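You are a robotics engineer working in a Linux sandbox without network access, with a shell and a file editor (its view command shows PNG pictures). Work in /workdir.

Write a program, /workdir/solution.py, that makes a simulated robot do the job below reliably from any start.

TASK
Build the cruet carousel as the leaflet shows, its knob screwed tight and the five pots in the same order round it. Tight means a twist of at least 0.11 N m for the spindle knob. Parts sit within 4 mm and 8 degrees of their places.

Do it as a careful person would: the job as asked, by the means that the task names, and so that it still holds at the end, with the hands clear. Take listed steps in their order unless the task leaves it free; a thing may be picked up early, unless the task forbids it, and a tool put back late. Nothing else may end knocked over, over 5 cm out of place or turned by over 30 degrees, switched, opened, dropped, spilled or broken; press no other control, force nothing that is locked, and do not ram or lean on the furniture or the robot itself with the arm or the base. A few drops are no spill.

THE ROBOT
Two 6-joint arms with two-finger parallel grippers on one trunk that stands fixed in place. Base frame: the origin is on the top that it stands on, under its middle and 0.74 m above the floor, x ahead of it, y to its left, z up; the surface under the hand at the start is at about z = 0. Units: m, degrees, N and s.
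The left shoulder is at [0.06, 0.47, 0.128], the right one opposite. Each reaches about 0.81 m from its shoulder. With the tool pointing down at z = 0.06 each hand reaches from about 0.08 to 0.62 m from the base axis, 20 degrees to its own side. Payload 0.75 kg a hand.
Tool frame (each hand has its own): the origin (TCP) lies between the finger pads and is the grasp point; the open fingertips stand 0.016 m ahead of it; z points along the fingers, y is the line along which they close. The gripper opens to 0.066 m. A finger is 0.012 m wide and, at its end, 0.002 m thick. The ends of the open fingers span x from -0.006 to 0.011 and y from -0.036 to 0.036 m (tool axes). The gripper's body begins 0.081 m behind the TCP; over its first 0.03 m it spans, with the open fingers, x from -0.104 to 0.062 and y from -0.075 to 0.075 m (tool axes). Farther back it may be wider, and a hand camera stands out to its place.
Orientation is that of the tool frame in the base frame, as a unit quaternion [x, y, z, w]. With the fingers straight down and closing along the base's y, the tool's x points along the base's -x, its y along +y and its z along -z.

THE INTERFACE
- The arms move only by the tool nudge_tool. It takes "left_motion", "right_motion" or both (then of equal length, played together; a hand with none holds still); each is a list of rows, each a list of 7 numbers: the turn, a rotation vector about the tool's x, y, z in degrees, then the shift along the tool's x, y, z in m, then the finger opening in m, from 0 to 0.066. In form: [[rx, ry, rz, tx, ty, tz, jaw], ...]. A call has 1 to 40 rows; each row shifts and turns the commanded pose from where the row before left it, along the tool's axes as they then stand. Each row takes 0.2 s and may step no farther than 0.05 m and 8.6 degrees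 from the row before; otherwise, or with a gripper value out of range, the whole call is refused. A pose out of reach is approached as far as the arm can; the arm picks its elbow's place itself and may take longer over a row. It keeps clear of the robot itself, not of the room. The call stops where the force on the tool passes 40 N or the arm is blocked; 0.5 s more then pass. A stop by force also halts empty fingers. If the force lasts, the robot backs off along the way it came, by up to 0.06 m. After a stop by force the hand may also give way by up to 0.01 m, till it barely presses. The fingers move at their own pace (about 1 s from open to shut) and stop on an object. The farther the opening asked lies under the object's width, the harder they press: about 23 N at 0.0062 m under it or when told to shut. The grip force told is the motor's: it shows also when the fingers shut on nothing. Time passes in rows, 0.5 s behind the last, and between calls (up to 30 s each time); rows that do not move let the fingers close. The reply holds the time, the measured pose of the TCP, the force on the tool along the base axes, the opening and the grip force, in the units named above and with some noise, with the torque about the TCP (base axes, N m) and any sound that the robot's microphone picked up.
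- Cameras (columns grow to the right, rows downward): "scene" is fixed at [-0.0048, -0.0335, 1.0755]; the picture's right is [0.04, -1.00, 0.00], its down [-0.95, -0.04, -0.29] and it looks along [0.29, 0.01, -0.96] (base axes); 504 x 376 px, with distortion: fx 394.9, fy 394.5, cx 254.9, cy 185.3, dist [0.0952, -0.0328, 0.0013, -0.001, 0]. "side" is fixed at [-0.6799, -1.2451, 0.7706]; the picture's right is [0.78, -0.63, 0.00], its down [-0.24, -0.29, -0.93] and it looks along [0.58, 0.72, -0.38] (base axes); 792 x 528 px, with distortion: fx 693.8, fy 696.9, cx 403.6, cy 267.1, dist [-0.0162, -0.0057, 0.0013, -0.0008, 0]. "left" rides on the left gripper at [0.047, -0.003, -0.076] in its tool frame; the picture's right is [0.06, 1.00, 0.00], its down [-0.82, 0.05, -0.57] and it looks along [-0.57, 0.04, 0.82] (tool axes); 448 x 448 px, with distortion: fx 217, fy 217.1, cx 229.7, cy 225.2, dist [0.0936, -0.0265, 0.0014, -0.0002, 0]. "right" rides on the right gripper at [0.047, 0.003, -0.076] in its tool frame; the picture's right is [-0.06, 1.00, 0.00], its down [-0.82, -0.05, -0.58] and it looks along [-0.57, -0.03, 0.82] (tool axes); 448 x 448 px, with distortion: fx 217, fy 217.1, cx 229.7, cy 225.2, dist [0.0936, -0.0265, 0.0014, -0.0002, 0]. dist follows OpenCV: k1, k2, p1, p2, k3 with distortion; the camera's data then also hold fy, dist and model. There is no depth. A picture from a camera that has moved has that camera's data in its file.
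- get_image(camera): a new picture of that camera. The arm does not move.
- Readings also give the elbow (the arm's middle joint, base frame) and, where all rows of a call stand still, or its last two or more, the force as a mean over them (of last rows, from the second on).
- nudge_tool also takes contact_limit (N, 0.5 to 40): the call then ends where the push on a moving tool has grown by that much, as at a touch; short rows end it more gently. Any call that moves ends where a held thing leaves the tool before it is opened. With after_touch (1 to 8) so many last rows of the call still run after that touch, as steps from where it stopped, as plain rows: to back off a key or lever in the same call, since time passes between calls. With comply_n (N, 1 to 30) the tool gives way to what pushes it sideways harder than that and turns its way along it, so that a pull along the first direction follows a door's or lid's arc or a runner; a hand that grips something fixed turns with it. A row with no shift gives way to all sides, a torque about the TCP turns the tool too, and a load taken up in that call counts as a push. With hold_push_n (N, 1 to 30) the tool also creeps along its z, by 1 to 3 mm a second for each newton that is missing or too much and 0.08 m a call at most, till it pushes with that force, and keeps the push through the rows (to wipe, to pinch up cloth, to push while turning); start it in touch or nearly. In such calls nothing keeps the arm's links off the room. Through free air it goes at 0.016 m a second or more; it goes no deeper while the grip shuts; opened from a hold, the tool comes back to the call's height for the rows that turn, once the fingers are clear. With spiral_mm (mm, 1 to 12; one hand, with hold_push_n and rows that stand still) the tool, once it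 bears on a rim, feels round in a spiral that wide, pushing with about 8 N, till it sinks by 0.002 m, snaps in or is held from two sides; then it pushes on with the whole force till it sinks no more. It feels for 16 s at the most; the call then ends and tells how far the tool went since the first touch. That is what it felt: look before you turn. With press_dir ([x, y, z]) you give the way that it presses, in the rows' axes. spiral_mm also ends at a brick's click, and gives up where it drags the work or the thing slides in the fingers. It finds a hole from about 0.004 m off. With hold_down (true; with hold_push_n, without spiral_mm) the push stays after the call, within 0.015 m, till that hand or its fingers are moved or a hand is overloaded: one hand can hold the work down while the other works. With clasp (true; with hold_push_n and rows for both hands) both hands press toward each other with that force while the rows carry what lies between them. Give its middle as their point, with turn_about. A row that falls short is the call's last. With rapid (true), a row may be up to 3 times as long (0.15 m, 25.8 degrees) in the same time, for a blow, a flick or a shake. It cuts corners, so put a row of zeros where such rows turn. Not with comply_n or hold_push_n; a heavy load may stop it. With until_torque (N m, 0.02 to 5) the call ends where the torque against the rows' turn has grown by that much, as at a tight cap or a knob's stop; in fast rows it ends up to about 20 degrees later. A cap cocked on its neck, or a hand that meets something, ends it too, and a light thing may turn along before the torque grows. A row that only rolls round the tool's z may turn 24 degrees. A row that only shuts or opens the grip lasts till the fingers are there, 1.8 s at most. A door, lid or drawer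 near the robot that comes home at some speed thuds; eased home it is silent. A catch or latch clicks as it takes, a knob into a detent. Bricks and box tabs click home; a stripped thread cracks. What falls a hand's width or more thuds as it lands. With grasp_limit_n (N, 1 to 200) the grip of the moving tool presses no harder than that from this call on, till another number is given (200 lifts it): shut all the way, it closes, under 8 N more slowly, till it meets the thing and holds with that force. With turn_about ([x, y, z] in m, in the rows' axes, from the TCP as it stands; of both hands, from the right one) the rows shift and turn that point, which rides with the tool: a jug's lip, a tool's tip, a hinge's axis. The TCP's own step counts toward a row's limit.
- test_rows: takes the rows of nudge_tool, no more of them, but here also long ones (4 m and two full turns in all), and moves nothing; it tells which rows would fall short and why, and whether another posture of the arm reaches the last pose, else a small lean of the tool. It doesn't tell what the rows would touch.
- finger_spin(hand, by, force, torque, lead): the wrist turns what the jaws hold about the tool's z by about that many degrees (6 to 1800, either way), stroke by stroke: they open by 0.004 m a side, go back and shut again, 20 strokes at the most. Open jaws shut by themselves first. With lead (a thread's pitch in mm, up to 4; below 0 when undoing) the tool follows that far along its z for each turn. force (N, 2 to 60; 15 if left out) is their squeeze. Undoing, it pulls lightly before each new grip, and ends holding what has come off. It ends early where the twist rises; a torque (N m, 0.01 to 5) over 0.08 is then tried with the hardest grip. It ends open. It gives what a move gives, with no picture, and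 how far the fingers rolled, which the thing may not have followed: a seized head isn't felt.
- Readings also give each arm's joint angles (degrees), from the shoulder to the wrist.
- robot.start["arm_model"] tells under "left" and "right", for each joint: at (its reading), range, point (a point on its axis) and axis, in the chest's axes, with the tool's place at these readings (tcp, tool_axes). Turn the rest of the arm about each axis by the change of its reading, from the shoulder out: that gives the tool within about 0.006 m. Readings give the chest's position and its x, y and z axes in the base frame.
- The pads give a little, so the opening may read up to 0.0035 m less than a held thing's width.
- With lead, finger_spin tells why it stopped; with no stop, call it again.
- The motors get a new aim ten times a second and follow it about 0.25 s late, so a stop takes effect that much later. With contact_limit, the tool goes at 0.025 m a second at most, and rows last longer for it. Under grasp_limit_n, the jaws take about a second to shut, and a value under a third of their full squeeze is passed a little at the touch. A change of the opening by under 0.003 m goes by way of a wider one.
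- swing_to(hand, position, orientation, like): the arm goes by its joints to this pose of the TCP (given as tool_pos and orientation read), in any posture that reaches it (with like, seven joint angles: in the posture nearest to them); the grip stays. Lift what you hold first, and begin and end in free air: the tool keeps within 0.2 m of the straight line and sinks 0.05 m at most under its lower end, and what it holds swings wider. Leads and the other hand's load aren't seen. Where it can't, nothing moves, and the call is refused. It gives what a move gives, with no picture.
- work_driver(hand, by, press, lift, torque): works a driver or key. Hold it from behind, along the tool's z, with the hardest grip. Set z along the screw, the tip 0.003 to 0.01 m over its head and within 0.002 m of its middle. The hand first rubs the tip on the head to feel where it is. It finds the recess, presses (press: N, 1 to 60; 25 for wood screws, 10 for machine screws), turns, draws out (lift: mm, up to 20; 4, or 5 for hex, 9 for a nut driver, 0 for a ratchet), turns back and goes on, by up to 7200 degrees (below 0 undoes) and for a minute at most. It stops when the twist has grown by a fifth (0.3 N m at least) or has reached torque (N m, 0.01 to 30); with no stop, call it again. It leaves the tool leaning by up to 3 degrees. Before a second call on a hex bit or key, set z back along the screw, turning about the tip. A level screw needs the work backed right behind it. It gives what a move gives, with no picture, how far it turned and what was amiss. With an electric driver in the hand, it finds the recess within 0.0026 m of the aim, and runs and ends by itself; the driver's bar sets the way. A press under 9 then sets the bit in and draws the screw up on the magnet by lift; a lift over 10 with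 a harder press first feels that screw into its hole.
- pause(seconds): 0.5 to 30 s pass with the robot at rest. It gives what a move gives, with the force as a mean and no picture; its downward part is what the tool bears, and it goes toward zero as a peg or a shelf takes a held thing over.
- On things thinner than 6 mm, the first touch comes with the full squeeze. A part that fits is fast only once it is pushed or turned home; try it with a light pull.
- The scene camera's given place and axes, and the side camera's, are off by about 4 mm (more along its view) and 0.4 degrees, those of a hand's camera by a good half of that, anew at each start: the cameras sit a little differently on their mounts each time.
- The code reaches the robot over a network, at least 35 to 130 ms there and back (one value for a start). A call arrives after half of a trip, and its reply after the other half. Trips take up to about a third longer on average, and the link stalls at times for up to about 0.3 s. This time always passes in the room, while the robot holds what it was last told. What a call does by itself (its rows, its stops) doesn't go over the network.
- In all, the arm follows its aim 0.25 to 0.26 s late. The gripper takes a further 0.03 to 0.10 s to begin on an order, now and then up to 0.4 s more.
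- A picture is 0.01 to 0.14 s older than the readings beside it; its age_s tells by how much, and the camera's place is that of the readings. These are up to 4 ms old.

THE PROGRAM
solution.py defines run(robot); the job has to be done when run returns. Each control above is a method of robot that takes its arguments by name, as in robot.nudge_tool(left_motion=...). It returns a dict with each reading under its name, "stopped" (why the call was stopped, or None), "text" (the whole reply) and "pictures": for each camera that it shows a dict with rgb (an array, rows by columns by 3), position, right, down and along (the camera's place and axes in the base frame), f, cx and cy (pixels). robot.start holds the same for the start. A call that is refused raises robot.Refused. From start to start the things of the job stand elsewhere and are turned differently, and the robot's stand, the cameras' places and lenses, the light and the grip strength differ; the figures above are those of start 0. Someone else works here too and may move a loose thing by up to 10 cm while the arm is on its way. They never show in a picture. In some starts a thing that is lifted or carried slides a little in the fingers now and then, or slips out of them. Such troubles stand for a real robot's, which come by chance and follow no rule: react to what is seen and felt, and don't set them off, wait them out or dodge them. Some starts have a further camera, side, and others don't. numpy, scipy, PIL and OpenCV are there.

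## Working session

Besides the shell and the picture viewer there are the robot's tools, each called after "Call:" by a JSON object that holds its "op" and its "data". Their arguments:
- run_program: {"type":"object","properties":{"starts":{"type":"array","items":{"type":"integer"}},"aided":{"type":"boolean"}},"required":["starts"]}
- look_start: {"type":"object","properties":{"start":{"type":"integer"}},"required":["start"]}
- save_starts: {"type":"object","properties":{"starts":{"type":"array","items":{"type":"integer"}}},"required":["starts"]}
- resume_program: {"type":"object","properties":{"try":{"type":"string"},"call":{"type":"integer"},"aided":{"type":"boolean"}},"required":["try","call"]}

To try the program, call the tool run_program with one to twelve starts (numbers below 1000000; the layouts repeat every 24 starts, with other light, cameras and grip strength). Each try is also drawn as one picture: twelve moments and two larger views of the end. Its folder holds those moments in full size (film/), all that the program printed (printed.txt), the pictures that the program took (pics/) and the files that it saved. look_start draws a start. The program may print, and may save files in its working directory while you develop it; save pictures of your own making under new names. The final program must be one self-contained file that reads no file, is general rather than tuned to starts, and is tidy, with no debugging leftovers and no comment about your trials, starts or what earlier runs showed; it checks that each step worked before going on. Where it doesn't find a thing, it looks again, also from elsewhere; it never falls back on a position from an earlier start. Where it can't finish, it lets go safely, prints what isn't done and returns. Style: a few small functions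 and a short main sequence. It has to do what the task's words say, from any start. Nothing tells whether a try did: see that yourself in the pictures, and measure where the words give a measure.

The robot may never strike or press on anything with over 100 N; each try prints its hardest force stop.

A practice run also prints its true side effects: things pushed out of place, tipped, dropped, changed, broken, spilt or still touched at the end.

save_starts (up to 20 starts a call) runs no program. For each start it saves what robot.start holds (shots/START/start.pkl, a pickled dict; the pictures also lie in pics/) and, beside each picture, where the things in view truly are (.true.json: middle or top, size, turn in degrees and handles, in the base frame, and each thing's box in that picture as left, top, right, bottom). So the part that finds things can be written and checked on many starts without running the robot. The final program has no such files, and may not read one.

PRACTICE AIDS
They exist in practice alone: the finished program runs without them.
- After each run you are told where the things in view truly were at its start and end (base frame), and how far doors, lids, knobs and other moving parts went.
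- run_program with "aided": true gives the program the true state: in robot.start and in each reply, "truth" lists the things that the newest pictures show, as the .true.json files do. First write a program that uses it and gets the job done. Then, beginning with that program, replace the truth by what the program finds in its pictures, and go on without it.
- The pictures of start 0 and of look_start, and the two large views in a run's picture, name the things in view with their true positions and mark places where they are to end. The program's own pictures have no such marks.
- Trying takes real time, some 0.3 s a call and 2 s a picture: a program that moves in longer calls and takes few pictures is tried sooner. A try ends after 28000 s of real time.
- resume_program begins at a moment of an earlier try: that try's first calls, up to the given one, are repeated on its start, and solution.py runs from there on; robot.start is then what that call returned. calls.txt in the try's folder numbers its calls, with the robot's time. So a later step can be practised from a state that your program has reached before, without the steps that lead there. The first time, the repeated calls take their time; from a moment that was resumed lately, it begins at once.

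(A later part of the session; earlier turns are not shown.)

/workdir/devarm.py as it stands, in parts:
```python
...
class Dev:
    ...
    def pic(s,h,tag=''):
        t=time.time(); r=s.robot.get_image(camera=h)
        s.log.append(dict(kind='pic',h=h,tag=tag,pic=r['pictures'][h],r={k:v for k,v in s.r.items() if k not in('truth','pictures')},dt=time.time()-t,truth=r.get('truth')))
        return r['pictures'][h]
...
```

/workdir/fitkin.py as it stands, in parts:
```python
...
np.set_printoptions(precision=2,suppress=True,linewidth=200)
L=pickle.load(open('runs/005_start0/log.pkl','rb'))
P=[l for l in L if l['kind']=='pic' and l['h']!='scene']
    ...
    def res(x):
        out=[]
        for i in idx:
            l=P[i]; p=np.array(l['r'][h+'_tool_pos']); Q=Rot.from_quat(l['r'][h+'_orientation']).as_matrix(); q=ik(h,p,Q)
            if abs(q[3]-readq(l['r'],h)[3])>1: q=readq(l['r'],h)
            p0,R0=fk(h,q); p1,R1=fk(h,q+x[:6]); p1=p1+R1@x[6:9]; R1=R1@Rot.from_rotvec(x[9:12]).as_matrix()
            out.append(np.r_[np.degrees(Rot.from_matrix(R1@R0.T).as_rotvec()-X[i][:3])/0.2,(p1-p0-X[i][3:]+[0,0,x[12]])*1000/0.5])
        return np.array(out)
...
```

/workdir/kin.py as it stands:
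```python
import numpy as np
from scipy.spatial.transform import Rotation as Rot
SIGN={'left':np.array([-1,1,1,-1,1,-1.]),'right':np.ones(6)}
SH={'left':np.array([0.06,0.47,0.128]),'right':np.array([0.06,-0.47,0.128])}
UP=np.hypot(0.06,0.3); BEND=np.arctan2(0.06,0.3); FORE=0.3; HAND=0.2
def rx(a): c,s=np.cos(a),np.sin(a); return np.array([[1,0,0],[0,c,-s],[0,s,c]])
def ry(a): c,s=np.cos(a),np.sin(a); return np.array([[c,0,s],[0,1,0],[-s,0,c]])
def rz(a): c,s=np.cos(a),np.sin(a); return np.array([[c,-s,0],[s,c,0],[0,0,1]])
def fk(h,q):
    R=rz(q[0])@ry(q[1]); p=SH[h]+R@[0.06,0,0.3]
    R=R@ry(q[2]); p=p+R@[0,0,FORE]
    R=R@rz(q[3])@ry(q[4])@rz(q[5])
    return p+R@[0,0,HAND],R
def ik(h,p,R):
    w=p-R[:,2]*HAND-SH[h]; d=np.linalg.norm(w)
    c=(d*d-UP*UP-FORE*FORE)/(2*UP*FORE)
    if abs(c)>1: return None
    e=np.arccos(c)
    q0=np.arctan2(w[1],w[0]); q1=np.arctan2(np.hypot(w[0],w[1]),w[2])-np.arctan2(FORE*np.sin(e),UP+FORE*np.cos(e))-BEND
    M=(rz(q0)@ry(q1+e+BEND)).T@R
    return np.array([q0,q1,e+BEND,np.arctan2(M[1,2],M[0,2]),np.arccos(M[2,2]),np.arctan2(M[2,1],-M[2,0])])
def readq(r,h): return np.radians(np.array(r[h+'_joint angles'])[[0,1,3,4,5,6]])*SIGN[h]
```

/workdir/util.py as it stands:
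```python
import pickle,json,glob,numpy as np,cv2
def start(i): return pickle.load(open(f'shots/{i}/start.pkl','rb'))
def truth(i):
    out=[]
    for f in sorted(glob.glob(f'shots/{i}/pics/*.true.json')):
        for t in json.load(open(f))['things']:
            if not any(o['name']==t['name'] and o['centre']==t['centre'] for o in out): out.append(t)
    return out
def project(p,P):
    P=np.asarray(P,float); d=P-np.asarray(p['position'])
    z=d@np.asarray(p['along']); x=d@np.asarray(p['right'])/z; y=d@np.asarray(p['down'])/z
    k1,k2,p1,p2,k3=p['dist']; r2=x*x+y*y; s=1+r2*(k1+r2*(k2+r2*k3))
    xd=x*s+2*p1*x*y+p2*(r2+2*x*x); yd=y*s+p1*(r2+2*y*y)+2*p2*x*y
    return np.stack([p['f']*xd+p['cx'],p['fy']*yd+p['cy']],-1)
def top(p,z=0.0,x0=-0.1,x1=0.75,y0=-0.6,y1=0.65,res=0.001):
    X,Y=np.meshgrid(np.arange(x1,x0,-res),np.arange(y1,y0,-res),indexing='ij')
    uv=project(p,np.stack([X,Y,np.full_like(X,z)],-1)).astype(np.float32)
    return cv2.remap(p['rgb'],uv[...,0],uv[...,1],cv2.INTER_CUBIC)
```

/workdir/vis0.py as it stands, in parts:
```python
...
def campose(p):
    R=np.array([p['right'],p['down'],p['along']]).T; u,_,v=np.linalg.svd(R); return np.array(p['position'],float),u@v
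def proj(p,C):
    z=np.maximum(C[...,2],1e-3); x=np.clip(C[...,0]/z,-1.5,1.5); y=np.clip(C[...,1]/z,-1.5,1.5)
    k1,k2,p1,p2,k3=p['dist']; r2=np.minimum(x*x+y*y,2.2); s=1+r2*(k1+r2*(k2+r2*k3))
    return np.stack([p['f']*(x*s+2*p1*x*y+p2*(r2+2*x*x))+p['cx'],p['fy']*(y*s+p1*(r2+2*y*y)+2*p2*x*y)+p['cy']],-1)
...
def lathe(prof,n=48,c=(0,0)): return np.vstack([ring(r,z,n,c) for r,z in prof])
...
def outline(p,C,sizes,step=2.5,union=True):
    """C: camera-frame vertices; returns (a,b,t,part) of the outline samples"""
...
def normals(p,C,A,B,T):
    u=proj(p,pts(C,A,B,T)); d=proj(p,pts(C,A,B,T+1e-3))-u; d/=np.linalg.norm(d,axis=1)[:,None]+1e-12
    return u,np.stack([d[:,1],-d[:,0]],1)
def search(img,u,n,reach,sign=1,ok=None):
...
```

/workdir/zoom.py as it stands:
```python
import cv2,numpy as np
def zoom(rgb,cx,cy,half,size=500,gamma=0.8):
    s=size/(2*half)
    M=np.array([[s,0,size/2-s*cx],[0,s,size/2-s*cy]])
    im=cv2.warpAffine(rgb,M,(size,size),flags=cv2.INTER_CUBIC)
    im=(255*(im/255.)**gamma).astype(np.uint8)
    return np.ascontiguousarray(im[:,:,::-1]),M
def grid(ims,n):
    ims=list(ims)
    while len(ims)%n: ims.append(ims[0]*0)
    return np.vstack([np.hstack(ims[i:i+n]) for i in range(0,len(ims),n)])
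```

View /workdir/v/a.png

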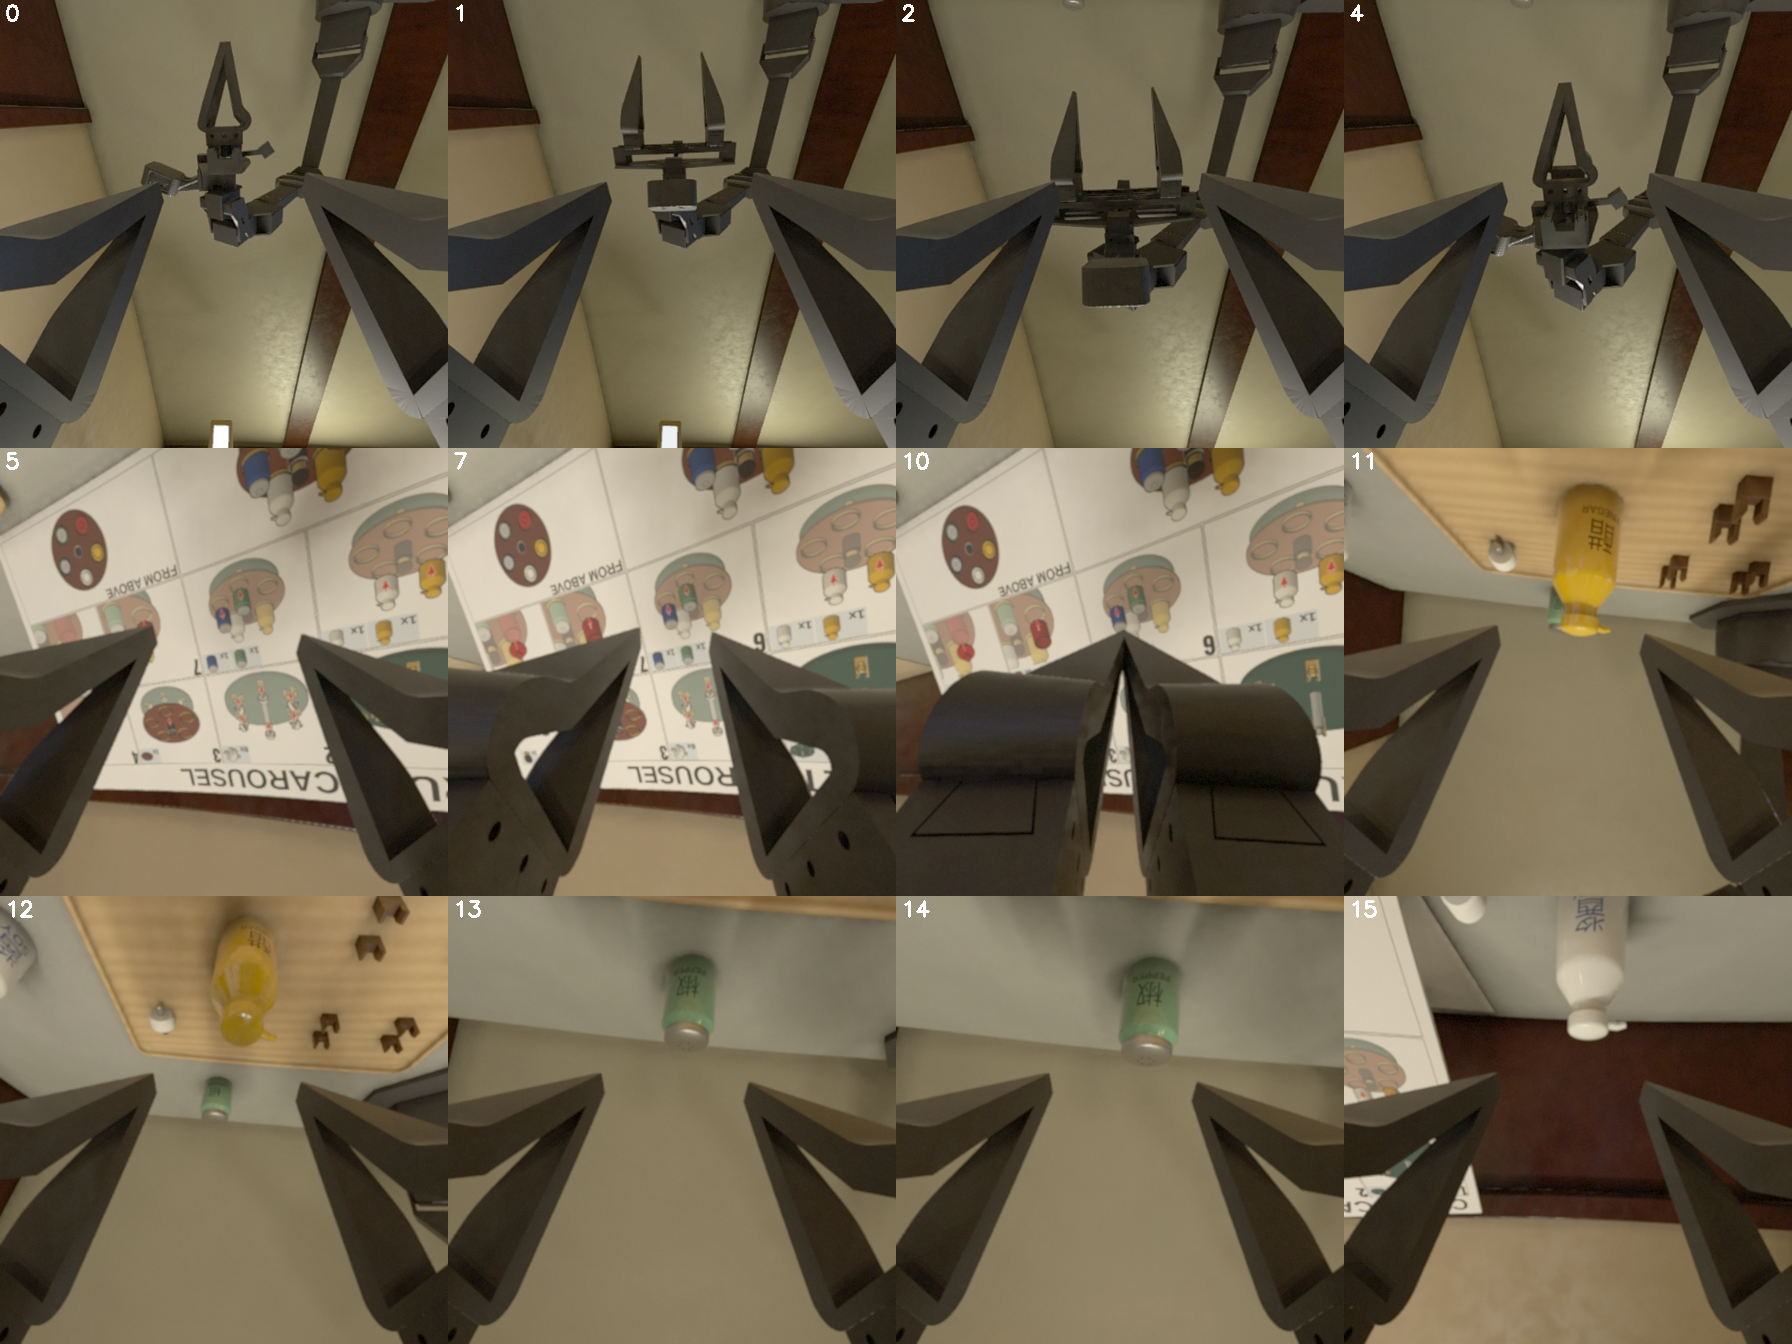

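```bash
cd /workdir; cat > rect.py <<'E'
import pickle
from vis0 import *
from zoom import *
L=pickle.load(open('runs/006_start0/log.pkl','rb'))
P=[l for l in L if l['kind']=='pic']
L5=pickle.load(open('runs/005_start0/log.pkl','rb'))
P5=[l for l in L5 if l['kind']=='pic' and l['h']!='scene']
CAL={'left':([-1.3,0.4,-0.09,3.25,-0.22,-1.46],[2.31,1.31,0.43],[-.21,-.04,-.02]),'right':([1.6,-0.12,1.44,-2.19,-2.52,-0.62],[1.65,-0.9,-1.9],[.34,-.51,0])}
def tool(r,h):
    q=readq(r,h); p0,R0=fk(h,q); p1,R1=fk(h,q+np.radians(CAL[h][0]))
    return np.array(r[h+'_tool_pos'])+p1-p0,R1@R0.T@Rot.from_quat(r[h+'_orientation']).as_matrix()
def cam(l):
    h=l['h']; c,R=campose(l['pic']); p=np.array(l['r'][h+'_tool_pos']); Q=Rot.from_quat(l['r'][h+'_orientation']).as_matrix()
    p1,R1=tool(l['r'],h)
    return p1+R1@(Q.T@(c-p)+np.array(CAL[h][1])/1000),R1@Rot.from_rotvec(np.radians(CAL[h][2])).as_matrix()@Q.T@R
def rect(l,o,ex,ey,xr,yr,res,gr):
    c,R=cam(l); xs=np.arange(*xr,res); ys=np.arange(*yr,res)
    X=o+xs[None,:,None]*ex+ys[:,None,None]*ey
    uv=proj(l['pic'],(X-c)@R).astype(np.float32)
    im=cv2.remap(l['pic']['rgb'],uv[...,0],uv[...,1],cv2.INTER_CUBIC)[:,:,::-1]; im=(255*(im/255.)**0.6).astype(np.uint8).copy(); ov=im.copy()
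    for x in np.arange(np.ceil(xr[0]/gr)*gr,xr[1],gr): u=int(round((x-xr[0])/res)); cv2.line(ov,(u,0),(u,999),(255,255,0),1); cv2.putText(im,f'{x*1000:.0f}',(u+1,10),0,0.33,(255,255,255))
    for y in np.arange(np.ceil(yr[0]/gr)*gr,yr[1],gr): v=int(round((y-yr[0])/res)); cv2.line(ov,(0,v),(999,v),(255,255,0),1); cv2.putText(im,f'{y*1000:.0f}',(1,v-1),0,0.33,(255,255,255))
    return cv2.addWeighted(im,0.7,ov,0.3,0)
if __name__=='__main__':
    out=[]
    p,R=tool(P[0]['r'],'left'); out.append(rect(P[0],p,R[:,0],R[:,2],(-0.13,0.09),(-0.22,0.03),0.0005,0.02))
    p,R=tool(P[4]['r'],'left'); out.append(rect(P[4],p-0.017*R[:,1],R[:,0],R[:,2],(-0.055,0.055),(-0.1,0.025),0.00025,0.01))
    p,R=tool(P[1]['r'],'left'); out.append(rect(P[1],p-0.01*R[:,0],R[:,1],R[:,2],(-0.11,0.11),(-0.22,0.03),0.0005,0.02))
    p,R=tool(P[3]['r'],'left'); out.append(rect(P[3],p-0.005*R[:,0],R[:,1],R[:,2],(-0.055,0.055),(-0.1,0.025),0.00025,0.01))
    cv2.imwrite('v/a.png',np.hstack([o[:500,:440] for o in out]))
E
python3 rect.py
```

```text
(no output)
```

View /workdir/v/a.png

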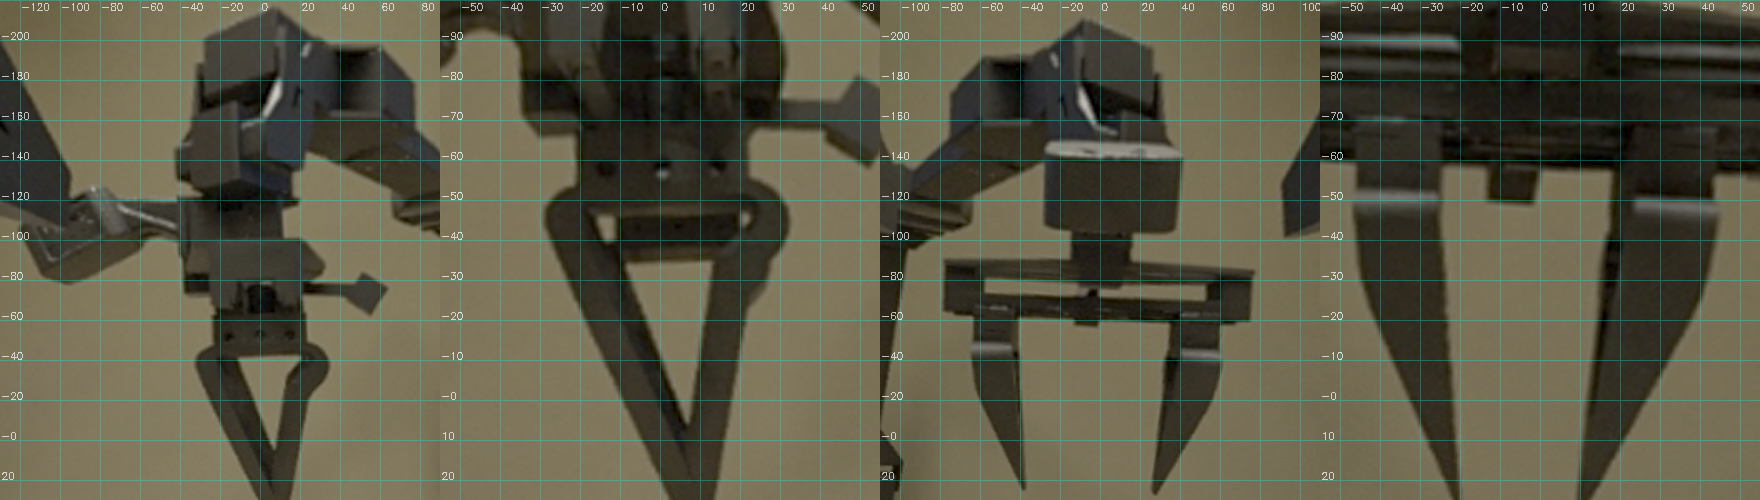

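```bash
cd /workdir; cat > fitsmall.py <<'E'
from rect import *
from scipy.optimize import least_squares
np.set_printoptions(precision=2,suppress=True,linewidth=200)
def cruet(g): a,b,c,d,e,f=g/1000; return [lathe([(0.0215,0),(0.023,0.002),(0.023,a),(c,b)]),lathe([(c,b),(c,d)]),lathe([(e,d),(e,0.086-f),(e-f,0.086)])]
def shaker(g): a,b,c,d,e=g/1000; return [lathe([(0.0215,0),(0.023,0.002),(0.023,a),(c,b)]),lathe([(c,b),(c,d),(e,0.064)])]
def chilli(g): a,=g/1000; return [lathe([(0.0215,0),(0.023,0.002),(0.023,a)])]
def knob(g): a,b,c=g/1000; return [lathe([(a,0),(a,b)]),lathe([(0.015,b),(0.015,0.028-c),(0.015-c,0.028)])]
def lid(g): a,b,c,d=g/1000; return [lathe([(0.0235,a),(0.0235,b),(c,0.013)]),lathe([(c,0.013),(c,0.028-d),(c-d,0.028)])]
def roller(g): a,b,c=g/1000; return [lathe([(0.012-b,-a),(0.012,b-a),(0.012,a-b),(0.012-b,a)])@ry(np.pi/2),lathe([(c,-0.015),(c,0.015)],16)@ry(np.pi/2)]
jobs=[(cruet,[55,68,10,76,13,2],[(P[11],[0.36,0.269,0.005]),(P[12],[0.36,0.269,0.005]),(P[15],[0.556,0.274,0])]),
(shaker,[50,54,18,61,12],[(P[13],[0.386,0.448,0]),(P[14],[0.386,0.448,0]),(P[16],[0.06,0.155,0])]),
(chilli,[46],[(P[17],[0.062,0.33,0])]),
(knob,[11,14,1.5],[(P5[26],[0.084,-0.061,0])]),
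(lid,[5,8,7.5,2],[(P5[27],[0.086,-0.194,0])]),
(roller,[6,1,2.5],[(P5[23],[0.45,0.011,0.012],167),(P5[2],[0.45,0.011,0.012],167),(P5[12],[0.093,0.25,0.012],-102)])]
ims=[]
for f,g,views in jobs:
    g=np.array(g,float); g0=g.copy(); x=np.zeros((len(views),5)); n=len(g)
    def C(v,g,x):
        c,R=cam(v[0]); V=np.vstack(f(g))
        if len(v)>2: V=V@(rz(np.radians(v[2]+x[3]))@ry(np.radians(x[4]))).T
        return (V+v[1]+x[:3]/1000-c)@R
    for it,reach in enumerate([16,12,8,6,4,3,3,2,2,2]):
        ms=[]
        for v,xx in zip(views,x):
            c=C(v,g,xx); A,B,T,K=outline(v[0]['pic'],c,[len(m) for m in f(g)],step=1.5); u,nn=normals(v[0]['pic'],c,A,B,T)
            off,st=search(np.log(v[0]['pic']['rgb']+30.),u,nn,reach); ms.append((A,B,T,u+nn*off[:,None],nn,np.sqrt(np.minimum(st,0.05)/0.05)))
        def res(z):
            gg=z[:n]; xs=z[n:].reshape(-1,5)
            return np.concatenate([w*((proj(v[0]['pic'],pts(C(v,gg,xx),A,B,T))-e)*nn).sum(1) for v,xx,(A,B,T,e,nn,w) in zip(views,xs,ms)]+[(gg-g0)*(0.3 if it>2 else 30),(xs*[.1,.1,.1,.05,.05]).ravel()])
        z=least_squares(res,np.r_[g,x.ravel()],loss='soft_l1',f_scale=0.3).x; g=z[:n]; x=z[n:].reshape(-1,5)
    print(f.__name__,g,x.tolist() and x.round(1).tolist())
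    for v,xx in zip(views,x):
        c=C(v,g,xx); A,B,T,K=outline(v[0]['pic'],c,[len(m) for m in f(g)],step=2); u=proj(v[0]['pic'],pts(c,A,B,T))
        m=(u.max(0)+u.min(0))/2; im,Mz=zoom(v[0]['pic']['rgb'],*m,np.ptp(u,axis=0).max()*0.6,400)
        for w in u@Mz[:,:2].T+Mz[:,2]: cv2.circle(im,tuple(int(a+.5) for a in w),1,(255,0,255),-1)
        ims.append(im)
cv2.imwrite('v/a.png',grid(ims,4))
E
python3 fitsmall.py
```

```text
cruet [50.37 68.27 11.92 75.92 13.86  1.34] [[1.3, 3.1, -4.4, -0.0, 0.0], [2.4, 8.9, -12.5, 0.0, -0.0], [2.7, -2.5, -4.3, 0.0, 0.0]]
shaker [51.18 66.03 19.3  60.56 20.64] [[-5.2, 63.4, -62.0, 0.0, -0.0], [0.8, 8.6, -10.2, -0.0, 0.0], [-8.0, 0.8, -6.3, 0.0, 0.0]]
chilli [45.43] [[-5.5, 6.3, -5.3, 0.0, 0.0]]
knob [10.1  14.95  2.84] [[-2.2, -54.1, 24.8, 0.0, 0.0]]
lid [9.82 8.99 7.45 2.1 ] [[2.5, -5.8, -6.7, 0.0, 0.0]]
roller [4.68 0.12 1.1 ] [[2.8, 4.2, -12.7, 4.0, -3.6], [2.3, 0.4, -5.1, 0.4, -7.5], [0.4, -1.0, -4.3, 1.1, 14.5]]
```

View /workdir/v/a.png

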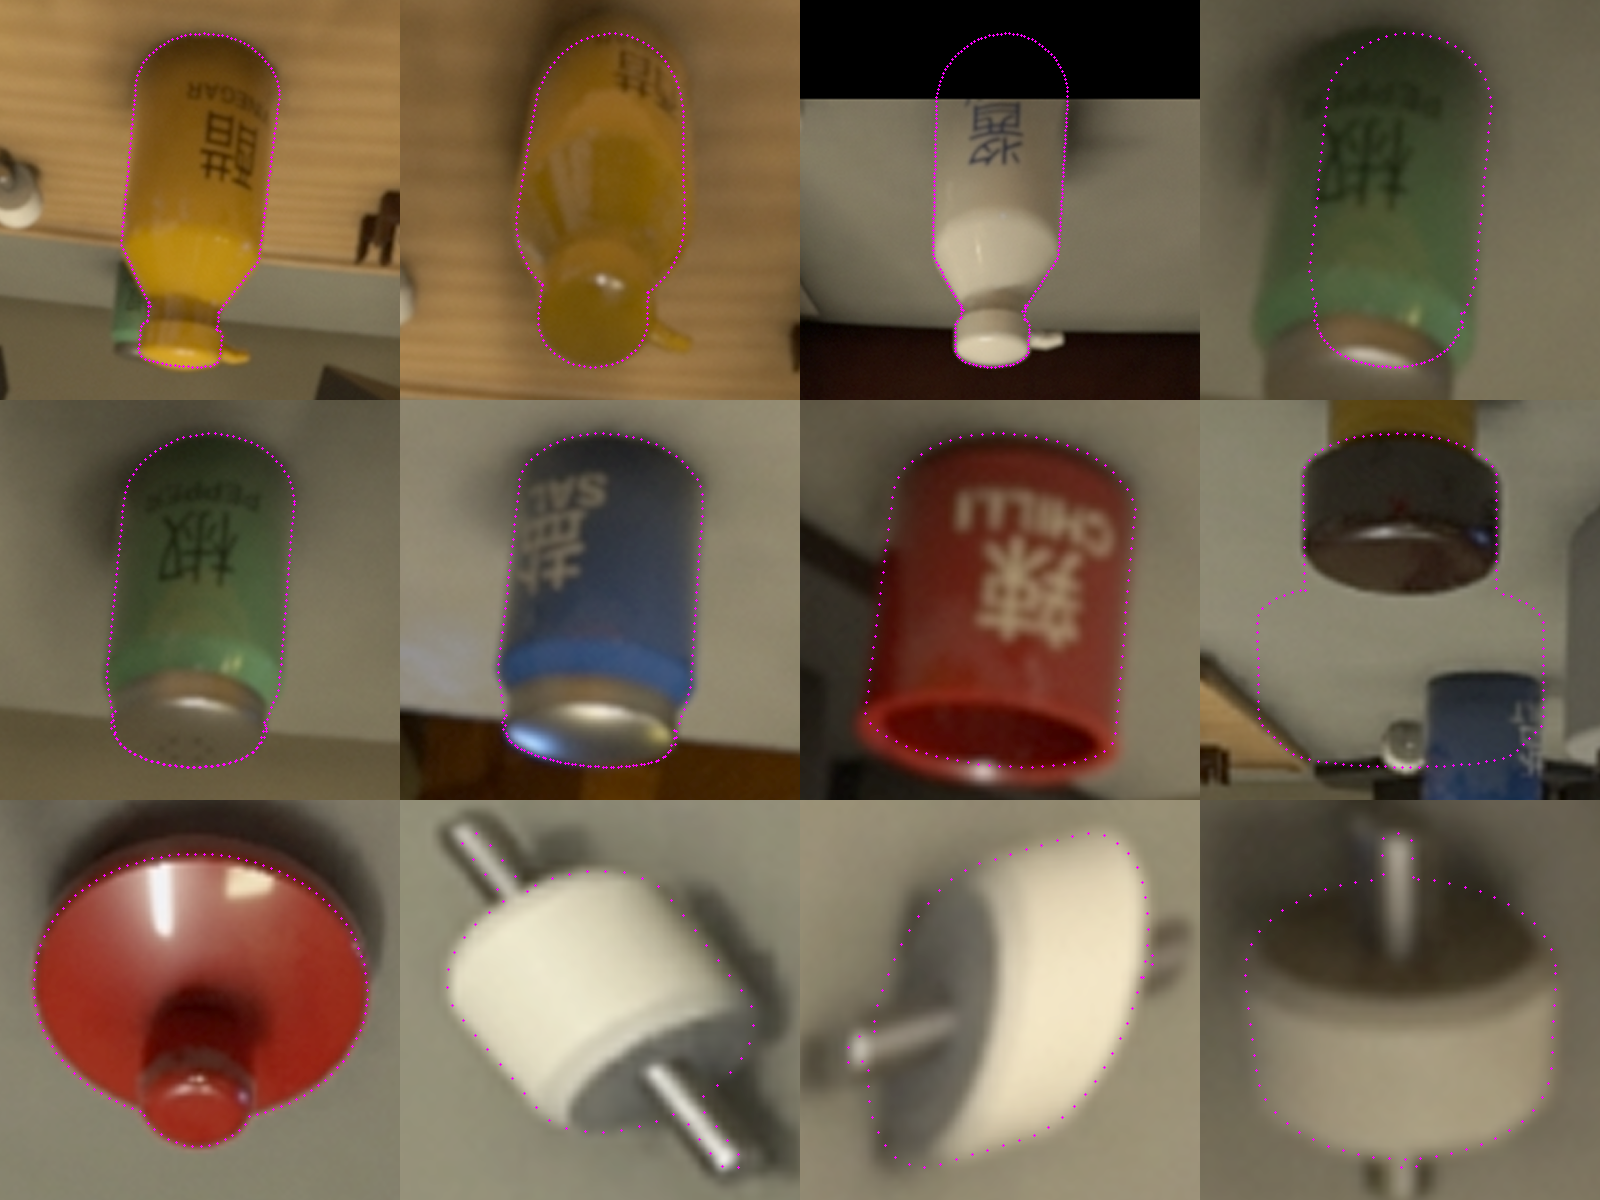

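```bash
cd /workdir; python3 -c "
from util import *
s=set()
for i in range(24):
    for t in truth(i):
        if t['name']=='roller': s.add((t['tilt'],tuple(t['foot_top_z']),t['centre'][2]))
print(sorted(s))
"
cat > pole.py <<'E'
from util import *
from zoom import *
out=[]
for i in (0,5,13,3):
  for c in ('side',):
    p=start(i)['pictures'][c]
    xs=np.arange(-0.4,0.2,0.0015); zs=np.arange(0.95,-0.05,-0.0015); X,Z=np.meshgrid(xs,zs)
    uv=project(p,np.stack([X,0*X,Z],-1)).astype(np.float32)
    im=cv2.remap(p['rgb'],uv[...,0],uv[...,1],cv2.INTER_CUBIC)[:,:,::-1]; im=(255*(im/255.)**0.6).astype(np.uint8).copy()
    for x in np.arange(-0.3,0.2,0.1): u=int((x+0.4)/0.0015); cv2.line(im,(u,0),(u,999),(255,255,0),1); cv2.putText(im,f'{x:.1f}',(u+2,12),0,0.4,(255,255,255))
    for z in np.arange(0,0.95,0.1): v=int((0.95-z)/0.0015); cv2.line(im,(0,v),(999,v),(255,255,0),1); cv2.putText(im,f'{z:.1f}',(2,v-2),0,0.4,(255,255,255))
    out.append(im); print(p['position'])
cv2.imwrite('v/a.png',np.hstack(out))
E
python3 pole.py
```

```text
[(0, (0.005, 0.029), 0.017), (2, (0.005, 0.029), 0.017), (8, (0.003, 0.031), 0.017), (10, (-0.003, 0.026), 0.012), (10, (0.002, 0.031), 0.017), (41, (-0.007, 0.031), 0.012), (42, (-0.007, 0.031), 0.012), (72, (-0.003, 0.027), 0.012), (90, (0.0, 0.024), 0.012), (103, (-0.004, 0.038), 0.017), (130, (-0.01, 0.034), 0.012), (135, (-0.006, 0.029), 0.012), (135, (-0.001, 0.034), 0.017), (162, (-0.003, 0.027), 0.012)]
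[-0.6799 -1.2451  0.7706]
[-0.2633 -0.9146  1.5085]
[ 0.1049 -0.919   0.4679]
[ 0.0903 -0.8823  0.4869]
```

View /workdir/v/a.png

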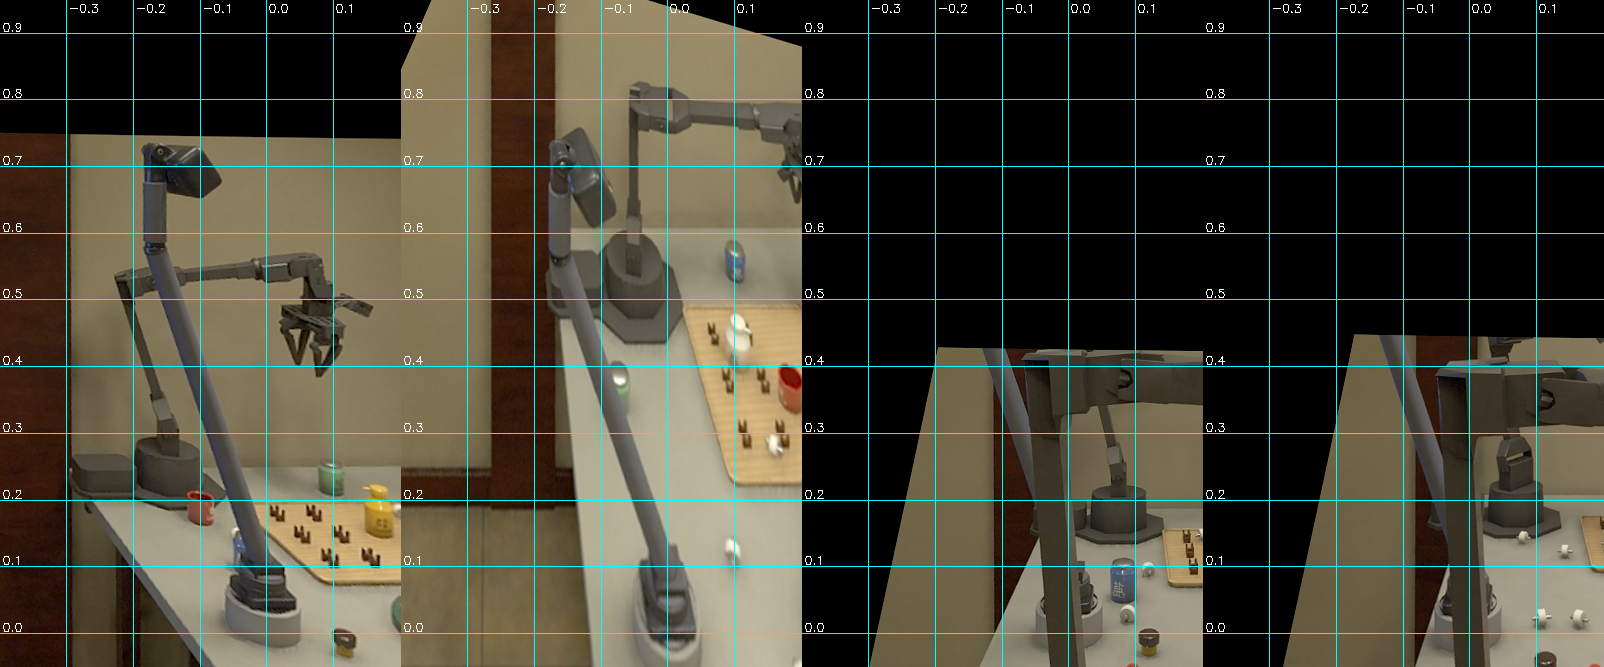

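```bash
cd /workdir && ls -la && cat kin.py && cat devarm.py && cat util.py && cat zoom.py
```

```text
total 96
drwxr-xr-x  7 agent agent 4096 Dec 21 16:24 .
drwxr-xr-x 22 root  root  4096 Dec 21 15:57 ..
-rw-r--r--  1 agent agent 1546 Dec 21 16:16 basefit.pkl
-rw-r--r--  1 agent agent 1673 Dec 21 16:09 devarm.py
-rw-r--r--  1 agent agent 3881 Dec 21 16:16 fitbase.py
-rw-r--r--  1 agent agent 1559 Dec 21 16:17 fitkin.py
-rw-r--r--  1 agent agent 3745 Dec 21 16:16 fitplat.py
-rw-r--r--  1 agent agent 2811 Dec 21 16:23 fitsmall.py
-rw-r--r--  1 agent agent 1176 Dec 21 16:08 kin.py
drwxr-xr-x  2 agent agent 4096 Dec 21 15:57 pics
-rw-r--r--  1 agent agent  698 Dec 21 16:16 platfit.pkl
-rw-r--r--  1 agent agent  787 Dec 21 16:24 pole.py
-rw-r--r--  1 agent agent 2205 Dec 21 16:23 rect.py
drwxr-xr-x  6 agent agent 4096 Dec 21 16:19 runs
drwxr-xr-x 26 agent agent 4096 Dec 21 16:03 shots
-rw-r--r--  1 agent agent 4864 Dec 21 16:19 solution.py
drwxr-xr-x  3 agent agent 4096 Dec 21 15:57 start0
-rw-r--r--  1 agent agent 1828 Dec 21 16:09 t1.py
-rw-r--r--  1 agent agent 2015 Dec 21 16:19 t2.py
-rw-r--r--  1 agent agent 1001 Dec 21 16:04 util.py
drwxr-xr-x  2 agent agent 4096 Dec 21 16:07 v
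-rw-r--r--  1 agent agent 3347 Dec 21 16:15 vis0.py
-rw-r--r--  1 agent agent  453 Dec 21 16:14 zoom.py
import numpy as np
from scipy.spatial.transform import Rotation as Rot
SIGN={'left':np.array([-1,1,1,-1,1,-1.]),'right':np.ones(6)}
SH={'left':np.array([0.06,0.47,0.128]),'right':np.array([0.06,-0.47,0.128])}
UP=np.hypot(0.06,0.3); BEND=np.arctan2(0.06,0.3); FORE=0.3; HAND=0.2
def rx(a): c,s=np.cos(a),np.sin(a); return np.array([[1,0,0],[0,c,-s],[0,s,c]])
def ry(a): c,s=np.cos(a),np.sin(a); return np.array([[c,0,s],[0,1,0],[-s,0,c]])
def rz(a): c,s=np.cos(a),np.sin(a); return np.array([[c,-s,0],[s,c,0],[0,0,1]])
def fk(h,q):
    R=rz(q[0])@ry(q[1]); p=SH[h]+R@[0.06,0,0.3]
    R=R@ry(q[2]); p=p+R@[0,0,FORE]
    R=R@rz(q[3])@ry(q[4])@rz(q[5])
    return p+R@[0,0,HAND],R
def ik(h,p,R):
    w=p-R[:,2]*HAND-SH[h]; d=np.linalg.norm(w)
    c=(d*d-UP*UP-FORE*FORE)/(2*UP*FORE)
    if abs(c)>1: return None
    e=np.arccos(c)
    q0=np.arctan2(w[1],w[0]); q1=np.arctan2(np.hypot(w[0],w[1]),w[2])-np.arctan2(FORE*np.sin(e),UP+FORE*np.cos(e))-BEND
    M=(rz(q0)@ry(q1+e+BEND)).T@R
    return np.array([q0,q1,e+BEND,np.arctan2(M[1,2],M[0,2]),np.arccos(M[2,2]),np.arctan2(M[2,1],-M[2,0])])
def readq(r,h): return np.radians(np.array(r[h+'_joint angles'])[[0,1,3,4,5,6]])*SIGN[h]
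import pickle,time
DOWN=np.diag([-1.,1,-1])
def ori(yaw,pitch=0,roll=0): return rz(np.radians(yaw))@ry(-np.radians(pitch))@DOWN@rz(np.radians(roll))
class Dev:
    def __init__(s,robot):
        s.robot=robot; s.log=[]; s.r=robot.start
        s.q={h:ik(h,np.array(s.r[h+'_tool_pos']),Rot.from_quat(s.r[h+'_orientation']).as_matrix()) for h in SH}
    def goq(s,h,q,jaw=0.066,tail=0,**kw):
        q0=s.q[h]; n=1
        while True:
            P=[fk(h,q0+(q-q0)*t) for t in np.linspace(0,1,n+1)]
            rows=[list(Rot.from_matrix(a[1].T@b[1]).as_rotvec(degrees=True))+list(a[1].T@(b[0]-a[0]))+[jaw] for a,b in zip(P,P[1:])]
            A=np.array(rows)
            if np.linalg.norm(A[:,:3],axis=1).max()<8 and np.linalg.norm(A[:,3:6],axis=1).max()<0.04: break
            n+=1
        rows+=[[0]*6+[jaw]]*tail
        t=time.time()
        for i in range(0,len(rows),40): r=s.robot.nudge_tool(**{h+'_motion':rows[i:i+40]},**kw)
        s.q[h]=q; s.r=r
        s.log.append(dict(kind='move',h=h,q=q,q0=q0,r={k:v for k,v in r.items() if k!='truth'},n=len(rows),dt=time.time()-t))
        if r['stopped']: print('STOP',r['stopped'])
        return r
    def go(s,h,p,R,**kw):
        q=ik(h,np.array(p,float),R)
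        if q is None or abs(q[5])>3.0 or q[4]>2.15: print('no ik',h,p,q); return None
        return s.goq(h,q,**kw)
    def pic(s,h,tag=''):
        t=time.time(); r=s.robot.get_image(camera=h)
        s.log.append(dict(kind='pic',h=h,tag=tag,pic=r['pictures'][h],r={k:v for k,v in s.r.items() if k not in('truth','pictures')},dt=time.time()-t,truth=r.get('truth')))
        return r['pictures'][h]
    def save(s): pickle.dump(s.log,open('log.pkl','wb'))
import pickle,json,glob,numpy as np,cv2
def start(i): return pickle.load(open(f'shots/{i}/start.pkl','rb'))
def truth(i):
    out=[]
    for f in sorted(glob.glob(f'shots/{i}/pics/*.true.json')):
        for t in json.load(open(f))['things']:
            if not any(o['name']==t['name'] and o['centre']==t['centre'] for o in out): out.append(t)
    return out
def project(p,P):
    P=np.asarray(P,float); d=P-np.asarray(p['position'])
    z=d@np.asarray(p['along']); x=d@np.asarray(p['right'])/z; y=d@np.asarray(p['down'])/z
    k1,k2,p1,p2,k3=p['dist']; r2=x*x+y*y; s=1+r2*(k1+r2*(k2+r2*k3))
    xd=x*s+2*p1*x*y+p2*(r2+2*x*x); yd=y*s+p1*(r2+2*y*y)+2*p2*x*y
    return np.stack([p['f']*xd+p['cx'],p['fy']*yd+p['cy']],-1)
def top(p,z=0.0,x0=-0.1,x1=0.75,y0=-0.6,y1=0.65,res=0.001):
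    X,Y=np.meshgrid(np.arange(x1,x0,-res),np.arange(y1,y0,-res),indexing='ij')
    uv=project(p,np.stack([X,Y,np.full_like(X,z)],-1)).astype(np.float32)
    return cv2.remap(p['rgb'],uv[...,0],uv[...,1],cv2.INTER_CUBIC)
import cv2,numpy as np
def zoom(rgb,cx,cy,half,size=500,gamma=0.8):
    s=size/(2*half)
    M=np.array([[s,0,size/2-s*cx],[0,s,size/2-s*cy]])
    im=cv2.warpAffine(rgb,M,(size,size),flags=cv2.INTER_CUBIC)
    im=(255*(im/255.)**gamma).astype(np.uint8)
    return np.ascontiguousarray(im[:,:,::-1]),M
def grid(ims,n):
    ims=list(ims)
    while len(ims)%n: ims.append(ims[0]*0)
    return np.vstack([np.hstack(ims[i:i+n]) for i in range(0,len(ims),n)])
```

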